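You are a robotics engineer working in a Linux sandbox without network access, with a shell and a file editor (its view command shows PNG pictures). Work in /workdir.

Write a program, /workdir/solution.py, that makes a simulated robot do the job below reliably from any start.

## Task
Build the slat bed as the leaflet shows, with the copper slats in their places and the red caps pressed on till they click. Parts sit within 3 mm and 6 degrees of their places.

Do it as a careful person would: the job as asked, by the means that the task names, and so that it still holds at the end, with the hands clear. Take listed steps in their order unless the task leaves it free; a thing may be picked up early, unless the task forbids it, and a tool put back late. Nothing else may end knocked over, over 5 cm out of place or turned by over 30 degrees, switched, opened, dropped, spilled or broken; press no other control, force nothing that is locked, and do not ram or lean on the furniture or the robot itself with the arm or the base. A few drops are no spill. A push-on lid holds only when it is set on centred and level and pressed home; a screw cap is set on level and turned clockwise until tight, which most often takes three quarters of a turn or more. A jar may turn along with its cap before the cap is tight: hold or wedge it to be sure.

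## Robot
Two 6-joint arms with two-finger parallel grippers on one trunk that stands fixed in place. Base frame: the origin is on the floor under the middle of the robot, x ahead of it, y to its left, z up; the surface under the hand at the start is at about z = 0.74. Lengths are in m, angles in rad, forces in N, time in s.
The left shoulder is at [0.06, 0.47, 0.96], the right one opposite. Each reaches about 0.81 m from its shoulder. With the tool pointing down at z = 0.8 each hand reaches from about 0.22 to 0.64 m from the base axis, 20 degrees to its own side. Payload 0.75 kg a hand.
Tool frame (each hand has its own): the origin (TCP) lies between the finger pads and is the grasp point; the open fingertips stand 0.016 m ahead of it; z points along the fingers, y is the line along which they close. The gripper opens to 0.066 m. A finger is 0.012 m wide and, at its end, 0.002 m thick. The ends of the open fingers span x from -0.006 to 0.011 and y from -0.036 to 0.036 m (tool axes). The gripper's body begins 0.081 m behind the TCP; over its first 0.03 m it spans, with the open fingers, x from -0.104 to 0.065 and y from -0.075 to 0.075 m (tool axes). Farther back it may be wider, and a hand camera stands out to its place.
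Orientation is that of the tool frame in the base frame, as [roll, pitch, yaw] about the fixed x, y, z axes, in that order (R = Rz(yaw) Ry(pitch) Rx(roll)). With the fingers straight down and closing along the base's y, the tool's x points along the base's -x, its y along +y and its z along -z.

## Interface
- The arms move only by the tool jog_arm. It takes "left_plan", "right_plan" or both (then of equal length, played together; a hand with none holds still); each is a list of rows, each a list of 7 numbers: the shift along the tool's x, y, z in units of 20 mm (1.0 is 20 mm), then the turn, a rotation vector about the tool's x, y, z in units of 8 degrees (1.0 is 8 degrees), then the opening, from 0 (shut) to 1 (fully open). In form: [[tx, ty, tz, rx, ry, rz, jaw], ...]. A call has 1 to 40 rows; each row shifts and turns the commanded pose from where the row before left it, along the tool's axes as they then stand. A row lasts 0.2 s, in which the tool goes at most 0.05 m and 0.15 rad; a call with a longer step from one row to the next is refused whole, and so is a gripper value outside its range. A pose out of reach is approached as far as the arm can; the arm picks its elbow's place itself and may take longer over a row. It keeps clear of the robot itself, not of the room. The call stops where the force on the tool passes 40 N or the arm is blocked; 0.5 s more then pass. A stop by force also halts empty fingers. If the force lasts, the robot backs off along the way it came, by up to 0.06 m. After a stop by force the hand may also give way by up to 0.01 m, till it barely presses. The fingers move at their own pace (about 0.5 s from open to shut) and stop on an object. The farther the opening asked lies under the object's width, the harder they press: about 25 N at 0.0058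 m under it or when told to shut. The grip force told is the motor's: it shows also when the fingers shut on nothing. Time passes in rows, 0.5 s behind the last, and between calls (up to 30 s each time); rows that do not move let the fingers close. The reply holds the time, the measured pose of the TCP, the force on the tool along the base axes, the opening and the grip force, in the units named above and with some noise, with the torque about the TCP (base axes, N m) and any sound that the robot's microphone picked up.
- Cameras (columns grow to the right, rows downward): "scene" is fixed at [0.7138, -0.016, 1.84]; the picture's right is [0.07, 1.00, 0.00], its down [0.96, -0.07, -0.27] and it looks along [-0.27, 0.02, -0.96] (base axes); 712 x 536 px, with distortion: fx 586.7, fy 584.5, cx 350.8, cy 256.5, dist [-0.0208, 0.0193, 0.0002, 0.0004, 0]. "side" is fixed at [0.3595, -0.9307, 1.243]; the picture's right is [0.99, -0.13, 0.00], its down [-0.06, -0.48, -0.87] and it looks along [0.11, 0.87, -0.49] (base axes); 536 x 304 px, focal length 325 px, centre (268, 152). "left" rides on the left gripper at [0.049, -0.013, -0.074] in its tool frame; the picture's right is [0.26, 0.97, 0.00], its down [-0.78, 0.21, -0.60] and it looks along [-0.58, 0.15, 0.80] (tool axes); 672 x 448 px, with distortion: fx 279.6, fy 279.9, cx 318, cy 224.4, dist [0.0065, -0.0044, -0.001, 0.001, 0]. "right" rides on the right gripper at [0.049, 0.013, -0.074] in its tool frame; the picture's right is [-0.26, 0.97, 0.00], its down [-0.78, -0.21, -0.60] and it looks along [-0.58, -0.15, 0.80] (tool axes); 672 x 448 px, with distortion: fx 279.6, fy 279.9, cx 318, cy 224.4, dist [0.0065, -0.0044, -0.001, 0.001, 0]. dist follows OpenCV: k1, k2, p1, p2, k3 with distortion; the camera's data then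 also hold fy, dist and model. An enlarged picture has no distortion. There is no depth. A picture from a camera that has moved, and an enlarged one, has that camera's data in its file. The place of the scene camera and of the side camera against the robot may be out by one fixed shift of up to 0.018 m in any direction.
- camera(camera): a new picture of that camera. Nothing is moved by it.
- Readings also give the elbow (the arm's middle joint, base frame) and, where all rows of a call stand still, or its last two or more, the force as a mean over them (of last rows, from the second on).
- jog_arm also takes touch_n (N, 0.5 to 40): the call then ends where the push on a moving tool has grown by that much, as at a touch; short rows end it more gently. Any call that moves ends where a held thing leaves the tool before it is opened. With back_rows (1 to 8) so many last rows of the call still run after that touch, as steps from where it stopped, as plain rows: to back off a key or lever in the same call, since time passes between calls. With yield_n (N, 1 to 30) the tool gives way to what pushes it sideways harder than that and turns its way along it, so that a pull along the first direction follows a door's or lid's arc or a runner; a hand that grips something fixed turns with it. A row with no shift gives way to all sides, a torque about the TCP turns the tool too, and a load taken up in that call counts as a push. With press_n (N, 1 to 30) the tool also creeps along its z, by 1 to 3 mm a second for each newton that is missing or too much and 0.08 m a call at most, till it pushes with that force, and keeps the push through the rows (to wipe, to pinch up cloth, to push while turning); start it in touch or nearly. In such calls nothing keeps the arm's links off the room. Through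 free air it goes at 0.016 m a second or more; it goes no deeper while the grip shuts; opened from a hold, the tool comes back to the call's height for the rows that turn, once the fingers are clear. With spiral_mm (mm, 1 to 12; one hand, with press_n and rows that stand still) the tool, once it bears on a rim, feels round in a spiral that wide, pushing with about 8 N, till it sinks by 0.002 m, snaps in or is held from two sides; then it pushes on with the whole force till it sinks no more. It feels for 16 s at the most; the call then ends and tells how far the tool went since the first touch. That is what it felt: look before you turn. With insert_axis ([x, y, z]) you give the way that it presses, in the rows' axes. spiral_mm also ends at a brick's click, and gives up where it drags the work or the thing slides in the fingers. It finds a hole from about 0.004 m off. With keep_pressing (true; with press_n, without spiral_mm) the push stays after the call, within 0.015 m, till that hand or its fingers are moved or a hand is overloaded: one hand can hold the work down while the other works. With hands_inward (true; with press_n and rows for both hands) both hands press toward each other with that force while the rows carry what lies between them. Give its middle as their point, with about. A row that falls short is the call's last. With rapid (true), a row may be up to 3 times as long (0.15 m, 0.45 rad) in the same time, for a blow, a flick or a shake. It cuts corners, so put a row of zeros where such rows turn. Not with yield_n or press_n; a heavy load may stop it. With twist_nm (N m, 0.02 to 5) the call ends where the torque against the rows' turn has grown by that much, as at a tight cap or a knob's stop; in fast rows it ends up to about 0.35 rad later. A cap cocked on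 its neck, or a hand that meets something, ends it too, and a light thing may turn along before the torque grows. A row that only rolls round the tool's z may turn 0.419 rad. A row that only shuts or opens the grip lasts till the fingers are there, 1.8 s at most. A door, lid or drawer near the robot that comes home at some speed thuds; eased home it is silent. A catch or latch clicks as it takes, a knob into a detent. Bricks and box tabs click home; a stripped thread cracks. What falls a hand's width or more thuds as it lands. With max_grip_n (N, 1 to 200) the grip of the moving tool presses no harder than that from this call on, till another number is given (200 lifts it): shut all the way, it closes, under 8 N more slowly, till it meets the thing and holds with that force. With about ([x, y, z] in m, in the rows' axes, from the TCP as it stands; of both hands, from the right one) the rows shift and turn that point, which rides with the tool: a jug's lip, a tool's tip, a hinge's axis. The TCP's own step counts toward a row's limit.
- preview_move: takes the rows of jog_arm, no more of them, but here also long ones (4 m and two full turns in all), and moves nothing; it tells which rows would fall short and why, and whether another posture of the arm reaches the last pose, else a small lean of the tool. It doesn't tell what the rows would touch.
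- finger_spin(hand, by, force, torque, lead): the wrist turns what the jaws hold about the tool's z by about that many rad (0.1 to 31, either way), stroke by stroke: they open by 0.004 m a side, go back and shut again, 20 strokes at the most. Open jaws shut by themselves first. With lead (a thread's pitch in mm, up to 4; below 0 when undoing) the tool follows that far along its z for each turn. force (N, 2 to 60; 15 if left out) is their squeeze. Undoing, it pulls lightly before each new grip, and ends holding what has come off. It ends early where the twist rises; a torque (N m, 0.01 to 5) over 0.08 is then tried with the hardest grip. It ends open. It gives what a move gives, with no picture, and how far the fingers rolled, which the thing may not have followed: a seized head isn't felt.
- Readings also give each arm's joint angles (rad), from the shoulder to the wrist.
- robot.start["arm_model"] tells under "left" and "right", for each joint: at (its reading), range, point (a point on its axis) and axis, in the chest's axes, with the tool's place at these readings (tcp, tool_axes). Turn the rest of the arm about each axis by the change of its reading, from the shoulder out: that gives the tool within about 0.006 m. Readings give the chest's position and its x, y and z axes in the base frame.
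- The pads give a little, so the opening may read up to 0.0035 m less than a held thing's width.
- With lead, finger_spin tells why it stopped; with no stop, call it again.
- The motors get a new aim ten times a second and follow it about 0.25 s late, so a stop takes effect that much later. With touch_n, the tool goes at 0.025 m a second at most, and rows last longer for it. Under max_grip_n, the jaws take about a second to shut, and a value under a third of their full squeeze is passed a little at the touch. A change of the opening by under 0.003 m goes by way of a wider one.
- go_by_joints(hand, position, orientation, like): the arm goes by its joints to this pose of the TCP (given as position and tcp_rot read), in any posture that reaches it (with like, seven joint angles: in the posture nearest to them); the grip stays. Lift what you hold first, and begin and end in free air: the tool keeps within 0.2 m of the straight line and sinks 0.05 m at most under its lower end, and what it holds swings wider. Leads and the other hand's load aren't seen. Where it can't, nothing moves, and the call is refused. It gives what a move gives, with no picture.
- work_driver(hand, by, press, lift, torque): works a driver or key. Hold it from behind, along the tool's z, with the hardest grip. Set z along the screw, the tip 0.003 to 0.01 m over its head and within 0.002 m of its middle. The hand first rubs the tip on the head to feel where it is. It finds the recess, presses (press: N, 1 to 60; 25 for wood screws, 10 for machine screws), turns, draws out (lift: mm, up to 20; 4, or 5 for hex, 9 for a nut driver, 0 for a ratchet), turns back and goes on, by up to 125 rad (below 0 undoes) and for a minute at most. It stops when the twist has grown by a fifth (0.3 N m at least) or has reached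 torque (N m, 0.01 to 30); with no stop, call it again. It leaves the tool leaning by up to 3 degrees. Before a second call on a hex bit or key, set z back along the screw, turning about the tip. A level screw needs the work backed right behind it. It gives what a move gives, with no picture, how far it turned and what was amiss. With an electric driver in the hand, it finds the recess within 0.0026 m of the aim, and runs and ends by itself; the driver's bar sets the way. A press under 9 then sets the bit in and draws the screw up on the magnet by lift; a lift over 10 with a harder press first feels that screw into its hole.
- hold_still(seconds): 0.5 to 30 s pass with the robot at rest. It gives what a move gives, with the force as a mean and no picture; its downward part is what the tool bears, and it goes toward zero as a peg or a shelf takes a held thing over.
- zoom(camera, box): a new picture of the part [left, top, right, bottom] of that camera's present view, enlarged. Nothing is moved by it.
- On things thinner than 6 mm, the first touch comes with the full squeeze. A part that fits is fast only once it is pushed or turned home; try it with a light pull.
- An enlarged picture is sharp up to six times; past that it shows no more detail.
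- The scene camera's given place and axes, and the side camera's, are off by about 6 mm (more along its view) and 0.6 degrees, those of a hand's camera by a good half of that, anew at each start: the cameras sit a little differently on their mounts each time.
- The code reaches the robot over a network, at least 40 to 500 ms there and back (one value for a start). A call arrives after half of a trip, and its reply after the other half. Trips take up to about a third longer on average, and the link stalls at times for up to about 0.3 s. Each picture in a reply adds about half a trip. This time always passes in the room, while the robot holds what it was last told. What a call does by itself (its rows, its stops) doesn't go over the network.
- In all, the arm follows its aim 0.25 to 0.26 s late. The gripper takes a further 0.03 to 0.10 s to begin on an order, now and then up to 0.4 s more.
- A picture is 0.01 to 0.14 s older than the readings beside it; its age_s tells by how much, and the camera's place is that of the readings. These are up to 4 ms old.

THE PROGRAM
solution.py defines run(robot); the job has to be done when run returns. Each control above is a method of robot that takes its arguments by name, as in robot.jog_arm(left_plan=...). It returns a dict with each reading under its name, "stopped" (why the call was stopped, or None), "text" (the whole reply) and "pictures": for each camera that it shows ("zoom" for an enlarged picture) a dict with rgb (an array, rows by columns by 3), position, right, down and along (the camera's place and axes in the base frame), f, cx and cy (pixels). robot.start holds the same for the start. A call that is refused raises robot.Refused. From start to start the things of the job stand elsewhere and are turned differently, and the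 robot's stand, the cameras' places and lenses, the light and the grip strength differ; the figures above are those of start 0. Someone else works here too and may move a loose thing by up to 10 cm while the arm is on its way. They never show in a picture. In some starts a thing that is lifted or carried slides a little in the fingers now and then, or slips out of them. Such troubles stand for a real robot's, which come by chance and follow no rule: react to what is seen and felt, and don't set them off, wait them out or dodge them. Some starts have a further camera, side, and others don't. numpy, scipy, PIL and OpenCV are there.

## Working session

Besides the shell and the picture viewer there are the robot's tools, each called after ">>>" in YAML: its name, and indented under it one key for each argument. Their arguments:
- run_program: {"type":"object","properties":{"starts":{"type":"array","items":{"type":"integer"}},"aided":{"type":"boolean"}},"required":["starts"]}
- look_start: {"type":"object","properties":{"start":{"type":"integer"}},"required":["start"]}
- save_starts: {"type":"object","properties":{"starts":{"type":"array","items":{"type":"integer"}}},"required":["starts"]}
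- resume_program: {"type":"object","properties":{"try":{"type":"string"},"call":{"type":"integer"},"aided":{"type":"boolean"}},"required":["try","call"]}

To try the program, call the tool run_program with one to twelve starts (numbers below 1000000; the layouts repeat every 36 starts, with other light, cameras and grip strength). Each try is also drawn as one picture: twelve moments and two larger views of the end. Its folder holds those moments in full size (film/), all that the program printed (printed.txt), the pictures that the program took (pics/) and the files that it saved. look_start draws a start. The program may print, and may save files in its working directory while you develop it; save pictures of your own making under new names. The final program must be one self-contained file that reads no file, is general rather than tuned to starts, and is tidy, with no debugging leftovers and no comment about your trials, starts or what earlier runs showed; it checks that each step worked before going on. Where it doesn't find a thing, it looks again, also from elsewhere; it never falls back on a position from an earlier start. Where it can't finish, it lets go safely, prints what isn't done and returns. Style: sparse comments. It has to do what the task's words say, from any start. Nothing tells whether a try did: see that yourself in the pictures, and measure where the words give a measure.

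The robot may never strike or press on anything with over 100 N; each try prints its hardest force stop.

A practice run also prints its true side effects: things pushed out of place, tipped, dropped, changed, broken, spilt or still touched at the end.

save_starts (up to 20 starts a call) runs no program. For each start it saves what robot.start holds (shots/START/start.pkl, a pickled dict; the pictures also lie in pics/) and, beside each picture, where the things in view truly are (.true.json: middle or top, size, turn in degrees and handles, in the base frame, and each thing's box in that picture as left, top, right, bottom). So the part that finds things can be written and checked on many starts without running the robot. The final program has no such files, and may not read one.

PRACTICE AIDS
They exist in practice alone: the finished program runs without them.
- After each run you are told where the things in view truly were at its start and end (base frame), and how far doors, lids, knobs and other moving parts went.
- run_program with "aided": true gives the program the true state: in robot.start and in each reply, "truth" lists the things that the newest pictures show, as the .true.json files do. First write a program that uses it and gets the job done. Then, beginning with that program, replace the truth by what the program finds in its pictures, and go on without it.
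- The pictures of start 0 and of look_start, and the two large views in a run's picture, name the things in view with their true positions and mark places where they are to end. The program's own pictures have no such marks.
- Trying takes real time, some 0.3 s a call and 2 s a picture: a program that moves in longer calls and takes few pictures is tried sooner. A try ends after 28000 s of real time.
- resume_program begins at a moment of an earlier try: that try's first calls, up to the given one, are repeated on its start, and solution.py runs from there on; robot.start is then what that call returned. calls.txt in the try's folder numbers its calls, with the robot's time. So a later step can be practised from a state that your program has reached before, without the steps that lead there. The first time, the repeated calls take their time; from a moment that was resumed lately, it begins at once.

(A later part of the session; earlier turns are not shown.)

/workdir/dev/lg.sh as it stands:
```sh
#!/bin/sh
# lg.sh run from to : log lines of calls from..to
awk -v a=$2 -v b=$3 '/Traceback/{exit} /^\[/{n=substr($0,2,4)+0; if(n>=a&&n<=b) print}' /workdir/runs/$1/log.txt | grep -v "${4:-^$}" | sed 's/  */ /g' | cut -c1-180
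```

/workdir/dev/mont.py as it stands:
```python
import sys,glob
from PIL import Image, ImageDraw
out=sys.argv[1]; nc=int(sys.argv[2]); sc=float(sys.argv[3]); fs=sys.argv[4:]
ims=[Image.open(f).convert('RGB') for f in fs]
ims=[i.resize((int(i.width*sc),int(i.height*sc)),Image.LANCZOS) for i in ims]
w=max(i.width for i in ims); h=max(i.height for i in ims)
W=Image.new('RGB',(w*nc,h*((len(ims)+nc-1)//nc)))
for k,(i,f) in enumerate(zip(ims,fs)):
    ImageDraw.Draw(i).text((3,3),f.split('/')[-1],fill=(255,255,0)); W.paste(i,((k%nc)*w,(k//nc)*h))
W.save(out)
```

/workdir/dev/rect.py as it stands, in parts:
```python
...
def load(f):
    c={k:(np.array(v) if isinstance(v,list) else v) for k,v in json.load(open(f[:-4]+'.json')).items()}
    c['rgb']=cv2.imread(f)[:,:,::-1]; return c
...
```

```bash
cd /workdir; sh dev/lg.sh 028_start127 34 60 'jog' | cut -c1-170 | head -50; ls runs/028_start127/f | tail -22 | grep jpg; cat src/b_vision.py
```

```text
[ 35] fit 0035_017 right f280 frame:0.81/402 tr:0.73/190 co:0.61/136 co:0.66/114 fe:0.86/63 fe:0.89/90 z2=2 d [-0.3 0.1 0. ] (550.3 -60.8 739.9 | -6.7 t0.0) 0.1s
[ 40] find cap cap cap cap
[ 41] locate cap 
[ 42] fit 0042_018 scene f2804 cap:0.66/41 z2=0 d [-0.5 0.7 0. ] (401.5 -538.3 740.0 | 1.3 t0.0) 0.2s
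[ 42] locate cap 
[ 43] fit 0043_019 scene f2802 cap:0.34/40 z2=1 d [-0.9 4.9 0. ] (632.8 -527.5 740.0 | 1.3 t0.0) 0.2s
[ 44] fit 0044_020 scene f2804 cap:0.67/41 z2=0 d [-0.4 0.1 0. ] (365.7 -530.2 740.0 | 1.3 t0.0) 0.2s
[ 44] locate cap 
[ 45] fit 0045_021 scene f2802 cap:0.38/40 z2=0 d [ 0.8 0.5 -0. ] (634.0 -531.3 740.0 | 1.3 t0.0) 0.1s
[ 46] fit 0046_022 scene f2807 cap:0.73/45 z2=0 d [0.4 0.4 0. ] (354.7 -396.7 740.0 | 1.3 t0.0) 0.2s
[ 46] locate cap 
[ 47] fit 0047_023 scene f2802 cap:0.32/40 z2=0 d [-1. -1.3 -0. ] (632.2 -533.2 740.0 | 1.3 t0.0) 0.2s
[ 48] locate cap 
[ 49] fit 0049_024 scene f2800 cap:0.37/40 z2=1 d [ 0. 4. -0.] (633.0 -527.5 740.0 | 1.3 t0.0) 0.2s
[ 52] locate cap left
[ 54] locate cap left
[ 55] fit 0055_025 left f1681 cap:0.00/0 z2=0 d [0. 0. 0.] (695.0 678.9 740.0 | 1.3 t0.0) 0.0s
[ 58] locate cap right
[ 59] fit 0059_026 right f1683 cap:0.00/0 z2=0 d [0. 0. 0.] (662.4 474.4 740.0 | 1.3 t0.0) 0.0s
0220_106.jpg
0221_107.jpg
0222_108.jpg
0223_109.jpg
0224_110.jpg
0225_111.jpg
0226_112.jpg
0228_113.jpg
0229_114.jpg
0235_115.jpg
0239_116.jpg


# ---------------------------------------------------------------- estimation

class World:
    """Deviations of all uncertain poses from their nominal values, with one joint covariance."""

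    def __init__(self):
        self.x = np.zeros(0)
        self.cov = np.zeros((0, 0))

    def allot(self):
        self.x, self.cov = np.pad(self.x, (0, 6)), np.pad(self.cov, (0, 6))
        return np.arange(len(self.x) - 6, len(self.x))


class Node:
    """An uncertain pose in the frame of its parent."""

    def __init__(self, world, nominal, sigma, parent=None):
        self.world, self.slots = world, world.allot()
        self.reset(nominal, sigma, parent)

    def reset(self, nominal, sigma, parent=None):
        self.nominal, self.parent = nominal, parent
        self.fade(0, sigma)

    def fade(self, keep, sigma):
        self.world.x[self.slots] *= keep
        self.world.cov[self.slots] *= keep
        self.world.cov[:, self.slots] *= keep
        self.loosen(sigma * np.sqrt(1 - keep ** 2))

    def loosen(self, sigma):
        self.world.cov[self.slots, self.slots] += sigma ** 2

    @property
    def local(self):
        return self.nominal @ twist(self.world.x[self.slots])

    @property
    def T(self):
        return self.local if self.parent is None else self.parent.T @ self.local

    def lineage(self):
        return [self] + (self.parent.lineage() if self.parent else [])

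    def axes(self):
        """Twists in the world (velocity at its origin, spin) per unit of the six deviations."""
        T = self.T
        R = T[:3, :3]
        return np.block([[R, np.cross(T[:3, 3], R.T).T], [np.zeros((3, 3)), R]])

    def sensitivity(self):
        out = np.zeros((6, len(self.world.x)))
        for node in self.lineage():
            out[:, node.slots] = node.axes()
        return out


def doubt(node, other, points):
    """Greatest level standard deviation of points riding on one node, against another."""
    S = node.sensitivity() - other.sensitivity()
    moves = S[:3] + np.cross(S[3:].T, np.asarray(points)[:, None]).transpose(0, 2, 1)
    return np.sqrt(((moves[:, :2] @ node.world.cov) * moves[:, :2]).sum(2).max())


class Thing:
    def __init__(self, name, shape, node, kind=None):
        self.name, self.shape, self.node, self.kind = name, shape, node, kind
        self.seat, self.homes, self.clicked = None, [], False

    @property
    def T(self):
        return self.node.T

    @property
    def body(self):
        return self.shape, self.T

    def box(self):
        return carry(self.T, self.shape.box)


# ---------------------------------------------------------------- pictures

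class View:
    def __init__(self, picture, node, arms=None):
        self.node, self.arms, self.rgb, self.f = node, arms, picture["rgb"], picture["f"]
        self.centre = np.array([picture["cx"], picture["cy"]]) - 0.5
        self.size = np.array(self.rgb.shape[1::-1])
        if "dist" in picture:
            K = np.array([[self.f, 0, self.centre[0]], [0, picture["fy"], self.centre[1]], [0, 0, 1]])
            square = K.copy()
            square[1, 1] = self.f
            self.rgb = cv2.undistort(self.rgb, K, np.array(picture["dist"], float), None, square)
        self.log = cv2.GaussianBlur(np.log(self.rgb.astype("f4") + 12), (0, 0), 0.7)
        self.maps, self.unexplained = {}, True

    def pixel(self, points):
        local = carry(inv(self.node.T), points)
        return self.centre + self.f * local[..., :2] / np.maximum(local[..., 2:], 1e-3)

    def colour(self, points):
        u = self.pixel(points).astype("f4").reshape(-1, points.shape[-2], 2)
        return cv2.remap(self.log, u[..., 0], u[..., 1], cv2.INTER_LINEAR).reshape(points.shape)

    def explain(self, bodies):
        """Leaves the edges of these bodies out of the edge maps."""
        mask = np.zeros(self.size[::-1], "u1")
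        for shape, T in bodies:
            points = carry(T, along_edges(shape.edges, 0.8 * MM)[0])
            u = self.pixel(points).round().astype(int)
            inside = (u >= 0).all(1) & (u < self.size).all(1)
            u = u[inside][~hidden(self.node.T[:3, 3], points[inside], bodies)]
            mask[u[:, 1], u[:, 0]] = 1
        self.maps, self.unexplained = {}, cv2.dilate(mask, np.ones((4, 4), "u1")) == 0

    def edge_map(self, radius):
        """Edge strength in eight directions, smeared by the radius, on a grid of half that radius."""
        if radius not in self.maps:
            cell = radius // 2
            gx, gy = (cv2.Sobel(self.log, -1, *d, scale=1 / 8) for d in ((1, 0), (0, 1)))
            xx, xy, yy = (gx * gx).mean(2), (gx * gy).mean(2), (gy * gy).mean(2)
            strength, angle = np.sqrt(xx + yy), 0.5 * np.arctan2(2 * xy, xx - yy)
            U, V = np.meshgrid(*(np.arange(n, dtype="f4") for n in self.size))
            dx, dy = np.cos(angle), np.sin(angle)
            ridge = (strength > 0.012) & self.unexplained
            for e in (1, -1):
                ridge &= strength >= cv2.remap(strength, U + e * dx, V + e * dy, cv2.INTER_LINEAR)
            y, x = np.nonzero(ridge)
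            weight = 1 / (1 + (0.03 / strength[y, x]) ** 2)
            maps = np.zeros((8, self.size[1] // cell + 1, self.size[0] // cell + 1), "f4")
            for k, m in enumerate(maps):
                np.maximum.at(m, (y // cell, x // cell),
                              weight * np.maximum(0, np.cos(2 * angle[y, x] - k * np.pi / 4)) ** 4)
                m[:] = cv2.GaussianBlur(cv2.dilate(m, np.ones((3, 3), "u1")), (0, 0), 1.2)
                m -= 0.5 * cv2.blur(m, (17, 17))
            self.maps[radius] = maps
        return self.maps[radius]

    def edges_across(self, u, normal, reach):
        """Offsets and weights of the picture's edges along short lines through the pixels."""
        steps = np.arange(-reach - 1, reach + 1.01, 0.5)
        profile = 0
        for side in (-1.5, 0, 1.5):
            at = u[:, None] + normal[:, None] * steps[:, None] + side * normal[:, None, ::-1] * (1, -1)
            at = at.astype("f4")
            profile = profile + cv2.remap(self.log, at[..., 0], at[..., 1], cv2.INTER_CUBIC,
                                          borderMode=cv2.BORDER_REPLICATE) / 3
        slope = np.sqrt(((profile[:, 2:] - profile[:, :-2]) ** 2).mean(2))
        left, mid, right = slope[:, :-2], slope[:, 1:-1], slope[:, 2:]
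        weight = ((mid > left) & (mid >= right) & (mid > 0.012)) * mid ** 2 / (mid ** 2 + 0.03 ** 2)
        offset = steps[2:-2] + 0.25 * (left - right) / np.minimum(left - 2 * mid + right, -1e-9) * (weight > 0)
        best = np.argsort(-weight, 1)[:, :3]
        return np.take_along_axis(offset, best, 1), np.take_along_axis(weight, best, 1)

    def outline(self, thing, bodies, spacing=6):
        """Points on the visible edges of a thing, in its frame, with directions and weights."""
        camera, T = self.node.T, thing.T
        eye, edges = carry(inv(T), camera[:3, 3]), [thing.shape.edges]
        for x, y, radius, z0, z1 in thing.shape.posts:
            dx, dy = eye[:2] - (x, y)
            if np.hypot(dx, dy) > 1.2 * radius:
                for a in np.arctan2(dy, dx) + np.array([1, -1]) * np.arccos(radius / np.hypot(dx, dy)):
                    edges.append([[(x + radius * np.cos(a), y + radius * np.sin(a), z) for z in (z0, z1)]])
        points, directions, k, step = along_edges(np.vstack(edges), 1.2 * MM)
        M = inv(camera) @ T
        local, run = carry(M, points), directions @ M[:3, :3].T
        z = np.maximum(local[:, 2:], 1e-3)
        u = self.centre + self.f * local[:, :2] / z
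        stride = self.f * np.linalg.norm(run[:, :2] - local[:, :2] * run[:, 2:] / z, axis=1) / z[:, 0] * step
        stride *= (z[:, 0] > 0.02) & (u > 3).all(1) & (u < self.size - 4).all(1)
        total = np.bincount(k, stride)
        reached = np.cumsum(stride) - (np.cumsum(total) - total)[k]
        every = (total / np.clip(total // spacing, 1, 40))[k] + 1e-9
        i = np.flatnonzero((np.floor(reached / every + 0.5) > np.floor((reached - stride) / every + 0.5))
                           & (total[k] > 2.5) & (stride > 0))
        i = i[~hidden(camera[:3, 3], carry(T, points[i]), bodies)]
        weight = 1 / np.sqrt(np.maximum(1, np.bincount(k[i], minlength=1)[k[i]] / 4))
        return points[i], directions[i], weight * min(1, 40 / (weight.sum() + 1e-9))


class Fit:
    """Moves the world's estimate until the edges of some things lie on those of one picture."""

    def __init__(self, view, things, bodies):
        self.view, self.things, self.bodies = view, things, bodies
        self.world = world = view.node.world
        nodes = {n for leaf in [view.node] + [t.node for t in things] for n in leaf.lineage()}
        slots = np.sort(np.concatenate([n.slots for n in nodes]))
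        variance, axes = np.linalg.eigh(world.cov[np.ix_(slots, slots)])
        live = variance > 1e-12
        self.gain = world.cov[:, slots] @ (axes[:, live] / np.sqrt(variance[live]))
        self.origin, self.z = world.x.copy(), np.zeros(live.sum())
        self.share, self.count = dict.fromkeys(things, 0.0), dict.fromkeys(things, 0)
        self.posterior = np.eye(len(self.z))
        if self.sample():
            self.solve()
        self.T = things[0].T
        world.x = self.origin.copy()

    def accept(self):
        self.put(self.z)
        self.world.cov -= self.gain @ (np.eye(len(self.z)) - self.posterior) @ self.gain.T

    def put(self, z):
        self.z = z
        self.world.x = self.origin + self.gain @ z

    def sample(self):
        bodies = self.bodies()
        sets = [(thing, *self.view.outline(thing, bodies)) for thing in self.things]
        self.sets = [s for s in sets if len(s[1])]
        return bool(self.sets)

    def project(self):
        """Pixels of the edge points, their normals, and how the pixels move with z."""
        camera, eye, out = self.view.node.T, self.view.node.sensitivity(), []
        for thing, points, directions, _ in self.sets:
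            T = thing.T
            at = carry(T, points)
            local, run = carry(inv(camera), at), directions @ (camera[:3, :3].T @ T[:3, :3]).T
            slant = local[:, :2] / local[:, 2:]
            tangent = run[:, :2] - slant * run[:, 2:]
            normal = tangent[:, ::-1] * (-1, 1) / (np.linalg.norm(tangent, axis=1)[:, None] + 1e-12)
            shift = (camera[:3, :2].T - slant[:, :, None] * camera[:3, 2]) * self.view.f / local[:, 2:, None]
            motion = np.concatenate([shift, np.cross(at[:, None], shift)], 2)
            out.append((self.view.centre + self.view.f * slant, normal, motion,
                        (thing.node.sensitivity() - eye) @ self.gain))
        return out

    def search(self):
        """Starting points for the fit, found by a coarse to fine random search."""
        rng, sets = np.random.default_rng(0), self.project()
        picks = [slice(None, None, 1 + len(s[0]) * len(sets) // 320) for s in sets]
        u, normal = (np.vstack([s[k][i] for s, i in zip(sets, picks)]) for k in (0, 1))
        moves = np.vstack([s[2][i] @ s[3] for s, i in zip(sets, picks)])
        facing = np.round(np.arctan2(normal[:, 1], normal[:, 0]) * 8 / np.pi).astype(int)[:, None] % 8
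        _, size, axes = np.linalg.svd(moves.reshape(-1, len(self.z)) / np.sqrt(len(u)), full_matrices=False)
        size, axes = size[size > 0.6], axes[size > 0.6]
        if np.linalg.norm(size) < 2:
            return []
        moves, u = (moves @ axes.T).astype("f4"), u.astype("f4")[..., None] + 0.5

        def value(trials, radius):
            maps = self.view.edge_map(radius)
            cell = ((u + moves @ trials.T.astype("f4")) / (radius // 2)).astype("i4")
            found = maps[facing, cell[:, 1].clip(0, maps.shape[1] - 1), cell[:, 0].clip(0, maps.shape[2] - 1)]
            return found.mean(0) - 0.003 * (trials ** 2).sum(1)

        radius = int(np.clip(2 ** np.ceil(np.log2(np.linalg.norm(size) / 3.5)), 2, 16))
        trials = 1.2 * rng.normal(size=(600 * min(radius, 4), len(size)))
        trials[0] = 0
        while radius >= 2:
            for _ in range(2):
                trials, best = trials[np.argsort(-value(trials, radius))[:400]], []
                while len(trials) and len(best) < 20:
                    best.append(trials[0])
                    trials = trials[np.linalg.norm((trials - trials[0]) * size, axis=1) > radius]
                trials = np.repeat(best, 30, 0)
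                trials += rng.normal(size=trials.shape) * np.minimum(0.5, 0.4 * radius / size)
                trials = np.vstack([best, trials])
            radius //= 2
        return [b @ axes for b in best[:4]]

    def refine(self, reach):
        sets = self.project()
        J = np.vstack([np.einsum("ni,nij->nj", normal, motion) @ S for _, normal, motion, S in sets])
        offset, weight = self.view.edges_across(*(np.vstack([s[k] for s in sets]) for k in (0, 1)), reach)
        trust = np.concatenate([s[3] for s in self.sets])
        step = np.zeros(len(self.z))
        for sigma in np.geomspace(max(reach / 2, 0.8), 0.8, 6):
            match = weight * np.exp(-0.5 * ((offset - (J @ step)[:, None]) / sigma) ** 2)
            total = match.sum(1) + 1e-9
            strength = trust * total / (total + 0.15) / sigma ** 2
            H = (J.T * strength) @ J + np.eye(len(step))
            step = np.linalg.solve(H, J.T @ (strength * (match * offset).sum(1) / total) - self.z)
        self.put(self.z + step)
        self.posterior = np.linalg.inv(H)
        hits = np.split(match.max(1), np.cumsum([len(s[1]) for s in self.sets])[:-1])
        self.share, self.count = dict.fromkeys(self.things, 0.0), dict.fromkeys(self.things, 0)
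        for (thing, *_), hit in zip(self.sets, hits):
            self.share[thing], self.count[thing] = hit.mean(), len(hit)
        return np.average([h.mean() for h in hits], weights=[s[3].sum() for s in self.sets]) \
            - 0.002 * self.z @ self.z

    def solve(self):
        tried = []
        for z in [self.z] + self.search():
            self.put(z)
            self.refine(4)
            tried.append((self.refine(2.5), self.z))
        self.put(max(tried, key=lambda t: t[0])[1])
        if self.sample():
            for reach in (3, 2, 2):
                self.score = self.refine(reach)


# ---------------------------------------------------------------- rough search

def tumbles(shape, last, views, count=30000):
    """Poses near the last known one, at any tilt, in which a long part's edges meet those of several pictures."""
    rng, middle = np.random.default_rng(0), shape.box.mean(0)
    points, directions, _, step = along_edges(shape.edges, MM)
    pick = rng.choice(len(points), 70, replace=False, p=step / step.sum())
    marks = np.vstack([points[pick], points[pick] + MM * directions[pick]]) - middle
    half = shape.high - middle
    levers = np.hypot(np.roll(half, 1), np.roll(half, 2))

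    def value(R, p, radius):
        total = 0
        for view in views:
            C, maps = inv(view.node.T), view.edge_map(radius)
            local = (C[:3, :3] @ R).astype("f4") @ marks.T.astype("f4") + carry(C, p).astype("f4")[..., None]
            u, ahead = np.split(view.f * local[:, :2] / np.maximum(local[:, 2:], 0.01), 2, axis=2)
            facing = np.round(np.arctan2(*(ahead - u).transpose(1, 0, 2)) * -8 / np.pi).astype(int) % 8
            x, y = ((u + view.centre[:, None] + 0.5) // (radius // 2)).astype(int).transpose(1, 0, 2)
            inside = (x >= 0) & (x < maps.shape[2]) & (y >= 0) & (y < maps.shape[1])
            total = total + (maps[facing, y * inside, x * inside] * inside).mean(1)
        return total - 100 * np.maximum(0, TABLE - 2 * MM - p[:, 2] + abs(R[:, 2]) @ half)

    angles = rng.normal(size=(count, 3)) * (0.25, 0.1, 0.7) + (yaw_of(last), 0, 0)
    angles[::4, 0] = rng.uniform(-np.pi, np.pi, len(angles[::4]))
    angles[::3, 2] = rng.choice([-np.pi / 2, np.pi / 2], len(angles[::3]))
    R = Rotation.from_euler("ZYX", angles).as_matrix()
    p = np.c_[last[:2, 3] + 0.025 * rng.normal(size=(count, 2)), TABLE + abs(R[:, 2]) @ half + rng.exponential(0.02, count)]
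    for radius, keep in ((16, 300), (16, 200), (8, 150), (8, 100), (4, 60), (4, 40), (4, 30), (2, 16), (2, 10)):
        order, best = np.argsort(-value(R, p, radius))[:3000], []
        probes = (R[order] @ np.diag(half)[:, [0, 2]] * 0.7).reshape(-1, 6)
        probes = np.c_[p[order], probes * np.where(probes[:, ::2] @ last[:3, 0] < 0, -1, 1)[:, None] ** np.tile((1, 0), 3)]
        while len(order) and len(best) < keep:
            best.append(order[0])
            far = np.linalg.norm(probes - probes[0], axis=1) > 0.003 + 0.0004 * radius
            order, probes = order[far], probes[far]
        found = [pose(p[i] - R[i] @ middle, R[i]) for i in best]
        again = np.repeat(best, 12000 // len(best))
        noise = rng.normal(size=(len(again), 6)) * 0.0004 * radius * rng.random((len(again), 1))
        R = np.vstack([R[best], R[again] @ Rotation.from_rotvec(noise[:, 3:] / levers).as_matrix()])
        p = np.vstack([p[best], p[again] + noise[:, :3]])
    return found


class Chart:
    """A picture laid flat on a level above the table."""
    CELL = 0.003
    X, Y = np.meshgrid(np.arange(0.15, 0.85, CELL), np.arange(-0.95, 0.7, CELL), indexing="ij")

    def __init__(self, view, height):
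        self.z = TABLE + height * MM
        log = view.colour(np.dstack([self.X, self.Y, np.full_like(self.X, self.z)]))
        self.valid = cv2.erode((log.min(2) > 2.6).astype("u1"), np.ones((3, 3), "u1")) > 0
        self.log = log
        red, green, blue = log.transpose(2, 0, 1)
        self.warm, self.yellow = red - green, green - blue
        wood = self.valid & (self.X > 0.38) & (abs(self.Y + 0.1) < 0.5) & (self.warm > 0.03)
        for tint in (self.warm, self.yellow):
            tint -= np.median(tint[wood]) if wood.any() else 0

    def table_edge(self):
        tint = (self.warm + self.yellow)[:, abs(self.Y[0] + 0.1) < 0.5]
        step = np.median(tint[3:] - tint[:-3], axis=1)
        return self.X[np.argmax(step[:100]), 0] + 1.5 * self.CELL

    def rectangles(self, half, mask, edge_weight, count):
        """The best places for a rectangle that has edges all round and is filled with the mask."""
        gx, gy = (cv2.Sobel(self.log, -1, *d, scale=1 / 8) * self.valid[..., None] for d in ((0, 1), (1, 0)))
        layers = np.dstack([(gx * gx).mean(2), (gx * gy).mean(2), (gy * gy).mean(2), mask * self.valid])
        a, b = (int(round(h * MM / self.CELL)) for h in half)
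        rows, columns = np.nonzero(cv2.blur(layers[..., 3], (2 * b + 1, 2 * b + 1)) > 0.1)
        if not len(rows):
            return []
        hull = cv2.convexHull(np.c_[rows, columns].astype("f4"))[:, 0]
        found = []
        for yaw in np.radians(np.arange(0, 180, 1.5)):
            R = rot_z(yaw)[:2, :2]
            low = (hull @ R).min(0) - (a + 3, b + 3)
            size = ((hull @ R).max(0) - low + (a + 4, b + 4)).astype(int)
            M = np.c_[R[::-1, ::-1], (R @ low)[::-1]]
            turned = cv2.warpAffine(layers.astype("f4"), M, tuple(size[::-1].tolist()),
                                    flags=cv2.WARP_INVERSE_MAP | cv2.INTER_LINEAR)
            xx, xy, yy, inside = cv2.split(turned)
            c, s = map(float, R[:, 0])
            lengthwise = c * c * xx + 2 * c * s * xy + s * s * yy
            crosswise = xx + yy - lengthwise
            soft = xx + yy + 0.025 ** 2
            ends = cv2.blur(np.maximum(lengthwise - crosswise, 0) / soft, (2 * b - 1, 2)) + 0.03
            sides = cv2.blur(np.maximum(crosswise - lengthwise, 0) / soft, (2, 2 * a - 1)) + 0.03
            edges = ends[:-2 * a, b:-b] * ends[2 * a:, b:-b] * sides[a:-a, :-2 * b] * sides[a:-a, 2 * b:]
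            score = edges ** (edge_weight / 4) * cv2.blur(inside, (2 * b + 1, 2 * a + 1))[a:-a, b:-b]
            for _ in range(count):
                _, best, _, (j, i) = cv2.minMaxLoc(score)
                found.append((best, *(R @ (low + (i + a, j + b)) * self.CELL + (self.X[0, 0], self.Y[0, 0])), yaw))
                score[max(0, i - a):i + a, max(0, j - b - 2):j + b + 2] = 0
        kept = []
        for score, x, y, yaw in sorted(found, reverse=True):
            local = [abs(carry(inv(T), (x, y, TABLE)))[:2] for T in kept]
            if score > 0.02 and all((d > np.array(half) * MM * (0.5, 1)).any() for d in local):
                kept.append(flat(x, y, TABLE, yaw))
            if len(kept) == count:
                break
        return kept

    def red_spots(self):
        red = self.valid & (self.warm > 0.15) & (self.yellow < -0.05) & (self.warm - self.yellow > 0.38)
        _, _, stats, centres = cv2.connectedComponentsWithStats(red.astype("u1"))
        return [flat(self.X[0, 0] + i * self.CELL, self.Y[0, 0] + j * self.CELL, TABLE)
                for (_, _, w, h, area), (j, i) in sorted(zip(stats[1:], centres[1:]), key=lambda s: -s[0][4])
                if area >= 7 and max(w, h) <= 14]


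def candidates(view, name):
    """Likely places of a thing on the table, best first."""
    chart = Chart(view, {"frame": 40, "pan": 22, "fence": 12, "cap": 12}.get(name, 8))
    grey = chart.warm + chart.yellow < -0.13
    if name == "frame":
        return chart.rectangles((152, 90), chart.warm < -0.24, 0.3, 2)
    if name == "tray":
        return chart.rectangles(TRAY_SIZE, grey & (chart.warm > -0.24), 1, 2)
    if name == "rack":
        return chart.rectangles(RACK_SIZE, (grey | (chart.warm > 0.2)) & (chart.warm > -0.26), 1, 3)
    if name == "pan":
        return chart.rectangles((99, 36), grey & (chart.warm > -0.26), 1, 4)
    if name == "fence":
        return chart.rectangles((152, 10), (chart.yellow > 0.28) & (chart.warm < 0.25), 0.3, 3)
    return chart.red_spots() if name == "cap" else []
```

```bash
cd /workdir; d=runs/028_start127/f; python dev/mont.py v/a.png 2 0.9 $d/0043_019.jpg $d/0045_021.jpg $d/0042_018.jpg; ls runs/028_start127/pics | head -60 | tr '\n' ' '; sh dev/lg.sh 028_start127 60 110 'jog' | cut -c1-150 | head -50
```

```text
000_left.json 000_left.png 000_right.json 000_right.png 000_scene.json 000_scene.png 000_side.json 000_side.png 004_scene.json 004_scene.png 005_scene.json 005_scene.png 006_zoom.json 006_zoom.png 007_zoom.json 007_zoom.png 008_zoom.json 008_zoom.png 009_zoom.json 009_zoom.png 011_scene.json 011_scene.png 012_zoom.json 012_zoom.png 013_zoom.json 013_zoom.png 014_zoom.json 014_zoom.png 015_zoom.json 015_zoom.png 019_left.json 019_left.png 022_left.json 022_left.png 025_left.json 025_left.png 028_left.json 028_left.png 030_left.json 030_left.png 034_right.json 034_right.png 037_right.json 037_right.png 039_right.json 039_right.png 043_right.json 043_right.png 046_right.json 046_right.png 053_scene.json 053_scene.png 054_scene.json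 054_scene.png 055_zoom.json 055_zoom.png 056_zoom.json 056_zoom.png 057_zoom.json 057_zoom.png [ 61] locate cap right
[ 61] TROUBLE cannot find the cap
[ 61] recover
[ 64] fit 0064_027 scene f1651 frame:0.81/695 z2=0 d [ 0. 0. -0.] (550.4 -60.6 739.9 | -6.7 t0.0) 0.0s
[ 65] find cap cap cap cap
[ 66] locate cap 
[ 67] fit 0067_028 scene f2802 cap:0.38/40 z2=0 d [ 1. 0.6 -0. ] (634.2 -531.3 740.0 | 1.3 t0.0) 0.2s
[ 68] fit 0068_029 scene f2804 cap:0.69/41 z2=0 d [-0.2 -0.1 0. ] (365.8 -530.1 740.0 | 1.3 t0.0) 0.3s
[ 68] locate cap 
[ 69] fit 0069_030 scene f2800 cap:0.38/40 z2=0 d [ 1.1 0.4 -0. ] (634.3 -531.5 740.0 | 1.3 t0.0) 0.2s
[ 70] fit 0070_031 scene f2799 cap:0.67/41 z2=0 d [-0.4 0.9 0. ] (401.6 -538.1 740.0 | 1.3 t0.0) 0.2s
[ 70] locate cap 
[ 71] fit 0071_032 scene f2799 cap:0.38/44 z2=4 d [ 4.2 -9.1 -0. ] (773.8 637.2 740.0 | 1.3 t0.0) 0.2s
[ 72] fit 0072_033 scene f2800 cap:0.37/40 z2=0 d [1. 0.4 0. ] (634.2 -531.4 740.0 | 1.3 t0.0) 0.2s
[ 73] fit 0073_034 scene f2809 cap:0.76/45 z2=0 d [0.3 0.6 0. ] (354.7 -396.6 740.0 | 1.3 t0.0) 0.3s
[ 73] locate cap 
[ 74] fit 0074_035 scene f2799 cap:0.39/44 z2=4 d [ 4.4 -9. -0. ] (773.9 637.5 740.0 | 1.3 t0.0) 0.2s
[ 75] fit 0075_036 scene f2800 cap:0.41/40 z2=0 d [ 0.6 -0.3 0. ] (634.2 -531.2 740.0 | 1.3 t0.0) 0.2s
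[ 76] locate cap 
[ 77] fit 0077_037 scene f2800 cap:0.40/40 z2=0 d [1.4 0.3 0. ] (634.4 -531.2 740.0 | 1.3 t0.0) 0.2s
[ 80] locate cap left
[ 82] locate cap left
[ 83] fit 0083_038 left f1679 cap:0.00/0 z2=0 d [0. 0. 0.] (694.4 679.3 740.0 | 1.3 t0.0) 0.0s
[ 86] locate cap right
[ 87] fit 0087_039 right f1681 cap:0.00/0 z2=0 d [0. 0. 0.] (663.3 474.6 740.0 | 1.3 t0.0) 0.0s
[ 89] locate cap right
[ 89] TROUBLE cannot find the cap
[ 89] recover
[ 92] fit 0092_040 scene f1651 frame:0.81/695 z2=0 d [ 0. 0. -0.] (550.5 -60.5 739.9 | -6.7 t0.0) 0.0s
[ 93] find cap cap cap cap
[ 94] locate cap 
[ 95] fit 0095_041 scene f2800 cap:0.29/40 z2=0 d [-1.1 -1.3 -0. ] (632.2 -533.1 740.0 | 1.3 t0.0) 0.3s
[ 96] fit 0096_042 scene f2801 cap:0.65/41 z2=0 d [-0.2 0.1 0. ] (365.8 -529.9 740.0 | 1.3 t0.0) 0.2s
[ 96] locate cap 
[ 97] fit 0097_043 scene f2799 cap:0.39/44 z2=5 d [ 4.3 -9.8 -0. ] (773.9 637.6 740.0 | 1.3 t0.0) 0.1s
[ 98] fit 0098_044 scene f2800 cap:0.31/40 z2=0 d [-1.1 -1.2 -0. ] (632.2 -533.0 740.0 | 1.3 t0.0) 0.2s
[ 99] fit 0099_045 scene f2801 cap:0.64/41 z2=0 d [-0.4 1. -0. ] (401.6 -538.0 740.0 | 1.3 t0.0) 0.2s
[ 99] locate cap 
[ 100] fit 0100_046 scene f2799 cap:0.41/44 z2=4 d [ 3.9 -9.7 -0. ] (773.9 637.8 740.0 | 1.3 t0.0) 0.1s
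[ 101] fit 0101_047 scene f2800 cap:0.31/40 z2=0 d [-1. -1.1 -0. ] (632.3 -533.0 740.0 | 1.3 t0.0) 0.2s
[ 102] fit 0102_048 scene f2807 cap:0.74/45 z2=0 d [0.2 0. 0. ] (354.9 -396.5 740.0 | 1.3 t0.0) 0.2s
[ 102] locate cap 
[ 103] fit 0103_049 scene f2799 cap:0.40/44 z2=4 d [ 4.4 -9.5 -0. ] (774.2 638.0 740.0 | 1.3 t0.0) 0.1s
[ 104] fit 0104_050 scene f2802 cap:0.31/40 z2=0 d [-1. -1.1 -0. ] (632.2 -532.9 740.0 | 1.3 t0.0) 0.2s
[ 105] locate cap 
[ 106] fit 0106_051 scene f2799 cap:0.37/44 z2=4 d [ 3.6 -8.7 -0. ] (773.9 638.0 740.0 | 1.3 t0.0) 0.2s
[ 107] fit 0107_052 scene f2800 cap:0.38/40 z2=1 d [-0. 4.3 0. ] (633.0 -527.2 740.0 | 1.3 t0.0) 0.2s
[ 110] locate cap left
```

View /workdir/v/a.png

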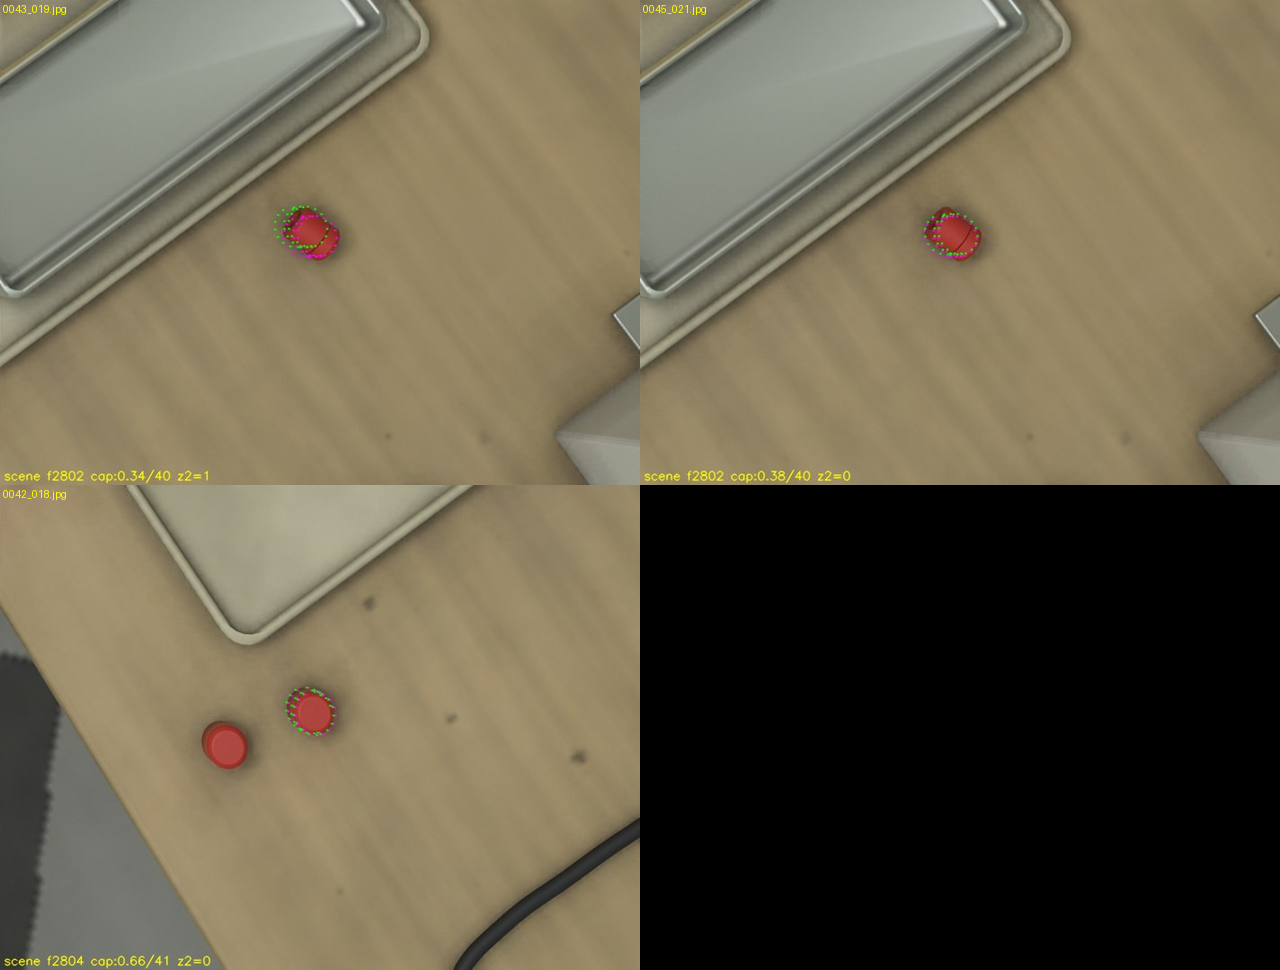

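```bash
cd /workdir; python - <<'E'
import cv2,numpy as np,glob
fs=['runs/028_start127/pics/000_scene.png','runs/028_start127/pics/011_scene.png','runs/028_start127/pics/053_scene.png']+glob.glob('shots/19/pics/*scene.png')
print(fs)
ims=[cv2.resize(cv2.imread(f)[130:370,0:230],None,fx=2.6,fy=2.6,interpolation=cv2.INTER_CUBIC) for f in fs]
while len(ims)<4: ims.append(ims[0]*0)
cv2.imwrite('v/a.png',np.vstack([np.hstack(ims[:2]),np.hstack(ims[2:4])]))
E
```

```text
['runs/028_start127/pics/000_scene.png', 'runs/028_start127/pics/011_scene.png', 'runs/028_start127/pics/053_scene.png', 'shots/19/pics/000_scene.png']
```

View /workdir/v/a.png

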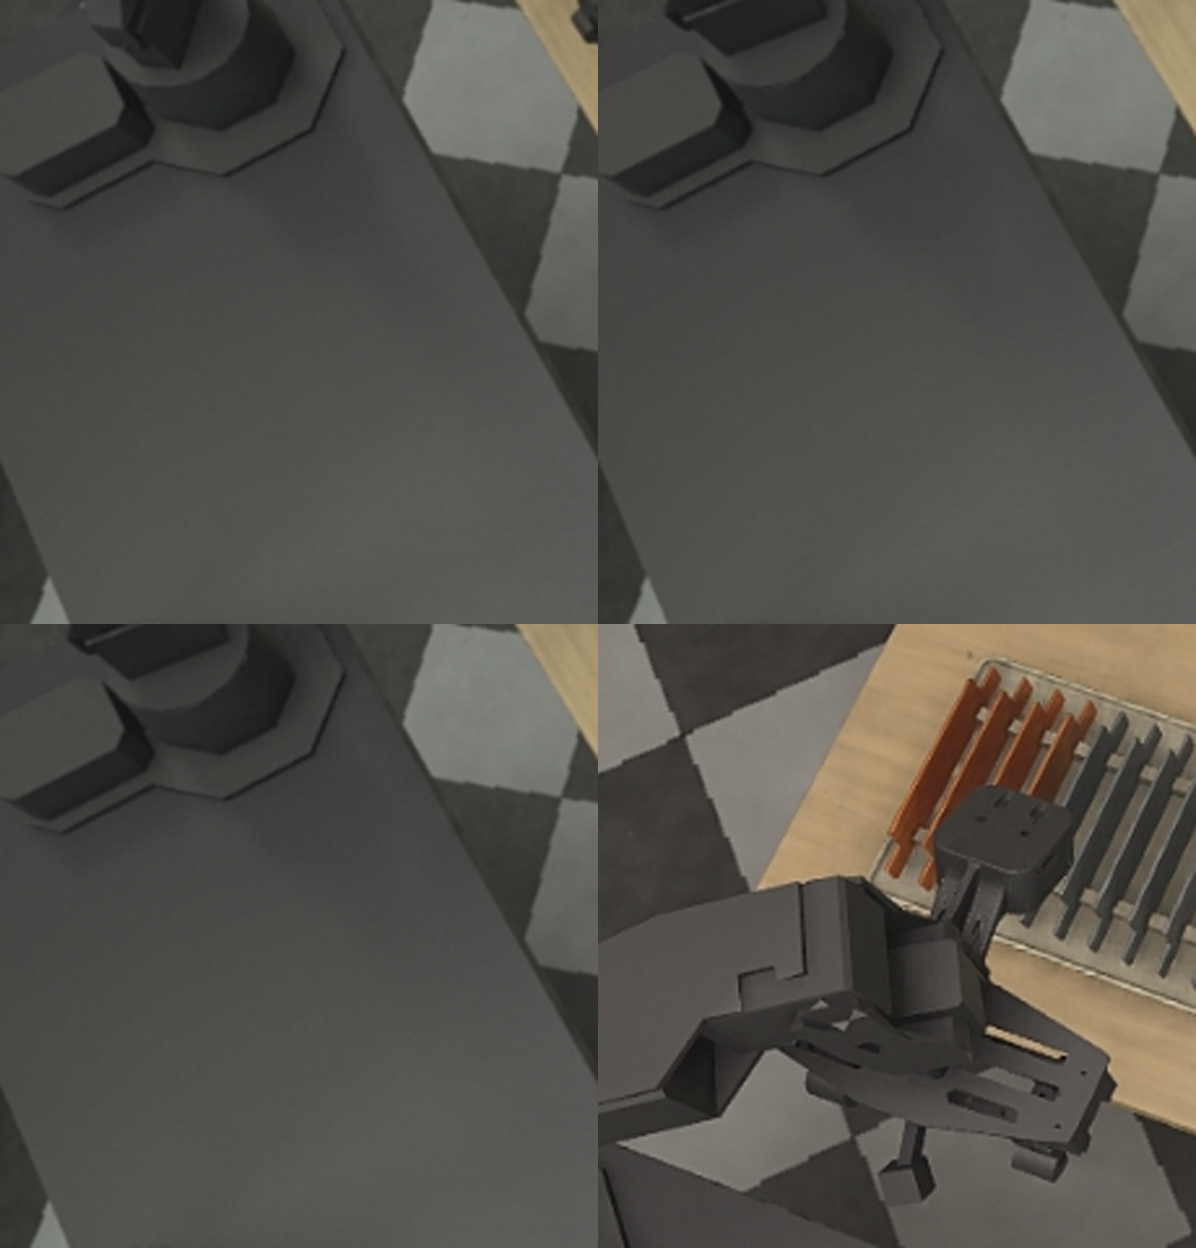

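```bash
cd /workdir; cat > dev/crop.py <<'E'
import cv2,numpy as np,json,sys
def crop(f,P,half=45,s=5):
    d=json.load(open(f[:-4]+'.json')); v=np.array(P)-d['position']; z=v@d['along']
    u=d['cx']+d['f']*(v@d['right'])/z; w=d['cy']+d['f']*(v@d['down'])/z
    im=cv2.getRectSubPix(cv2.imread(f),(2*half,2*half),(float(u),float(w)))
    im=cv2.resize(im,None,fx=s,fy=s,interpolation=cv2.INTER_CUBIC); cv2.putText(im,f[-34:],(3,12),0,.45,(0,255,255)); return im
E
PYTHONPATH=dev python - <<'E'
from crop import *
fs=['runs/028_start127/pics/000_scene.png','runs/028_start127/pics/011_scene.png','runs/028_start127/pics/053_scene.png']
ims=[crop(f,(0.633,-0.53,0.748)) for f in fs]
cv2.imwrite('v/a.png',np.hstack(ims))
E
```

```text
Traceback (most recent call last):
  File "<stdin>", line 1, in <module>
  File "/workdir/dev/crop.py", line 1, in <module>
    import cv2,numpy as np,json,sys
ModuleNotFoundError: No module named 'cv2'
```

View /workdir/v/a.png

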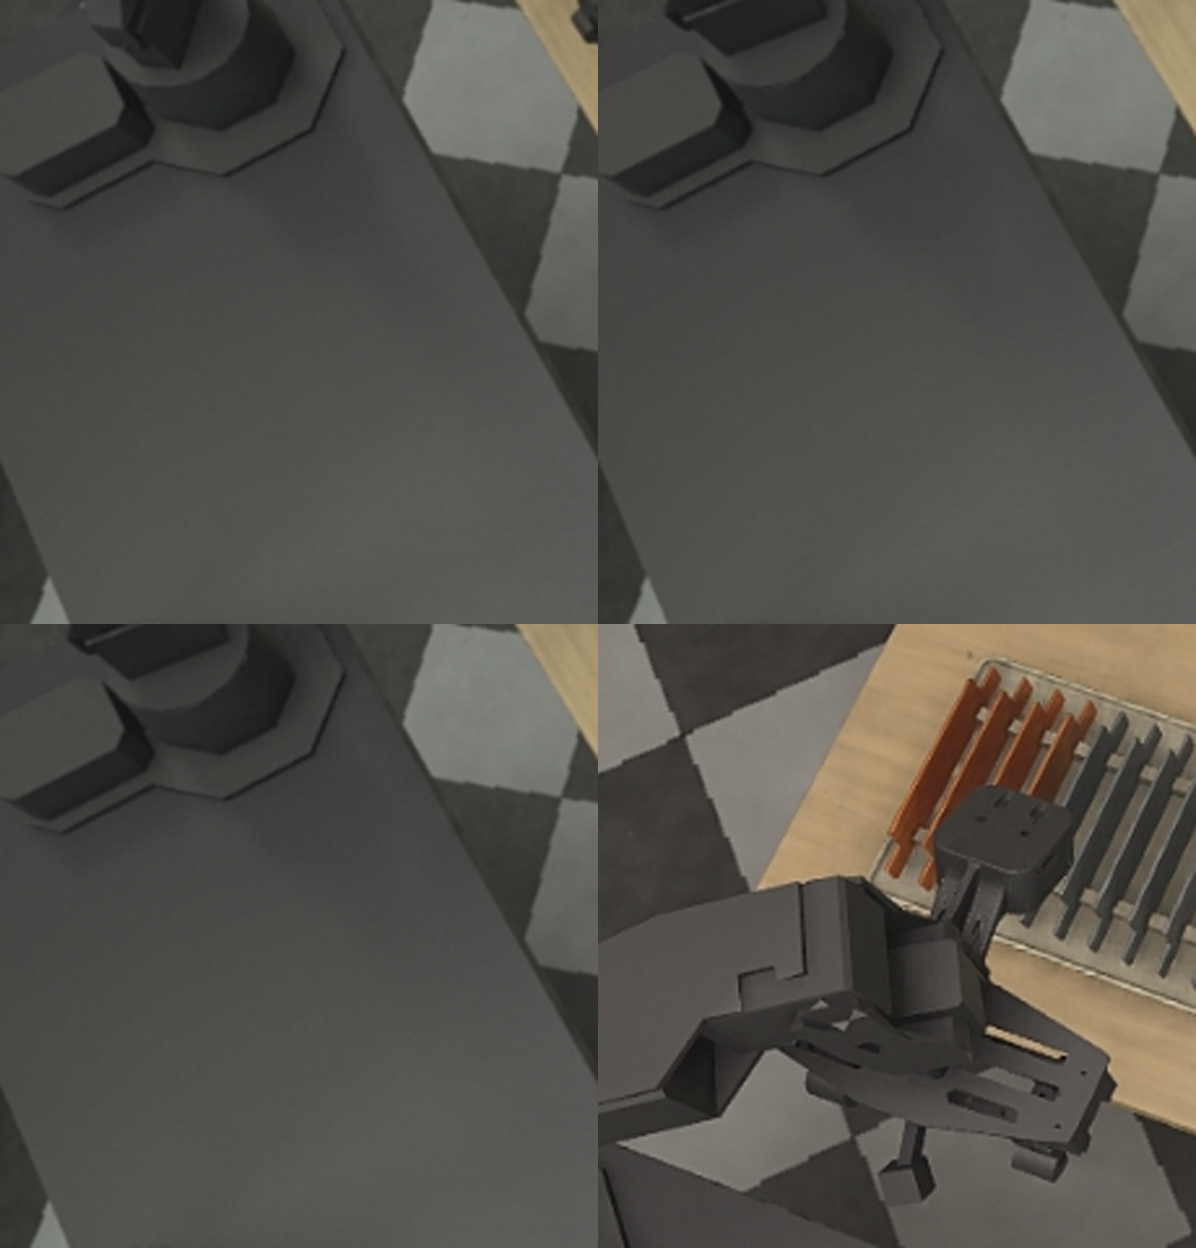

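```bash
cd /workdir; PYTHONPATH=$PYTHONPATH:dev python - <<'E'
from crop import *
fs=['runs/028_start127/pics/000_scene.png','runs/028_start127/pics/011_scene.png','runs/028_start127/pics/053_scene.png']
ims=[crop(f,(0.633,-0.53,0.748),30,7) for f in fs]
cv2.imwrite('v/b.png',np.hstack(ims))
E
```

```text
(no output)
```

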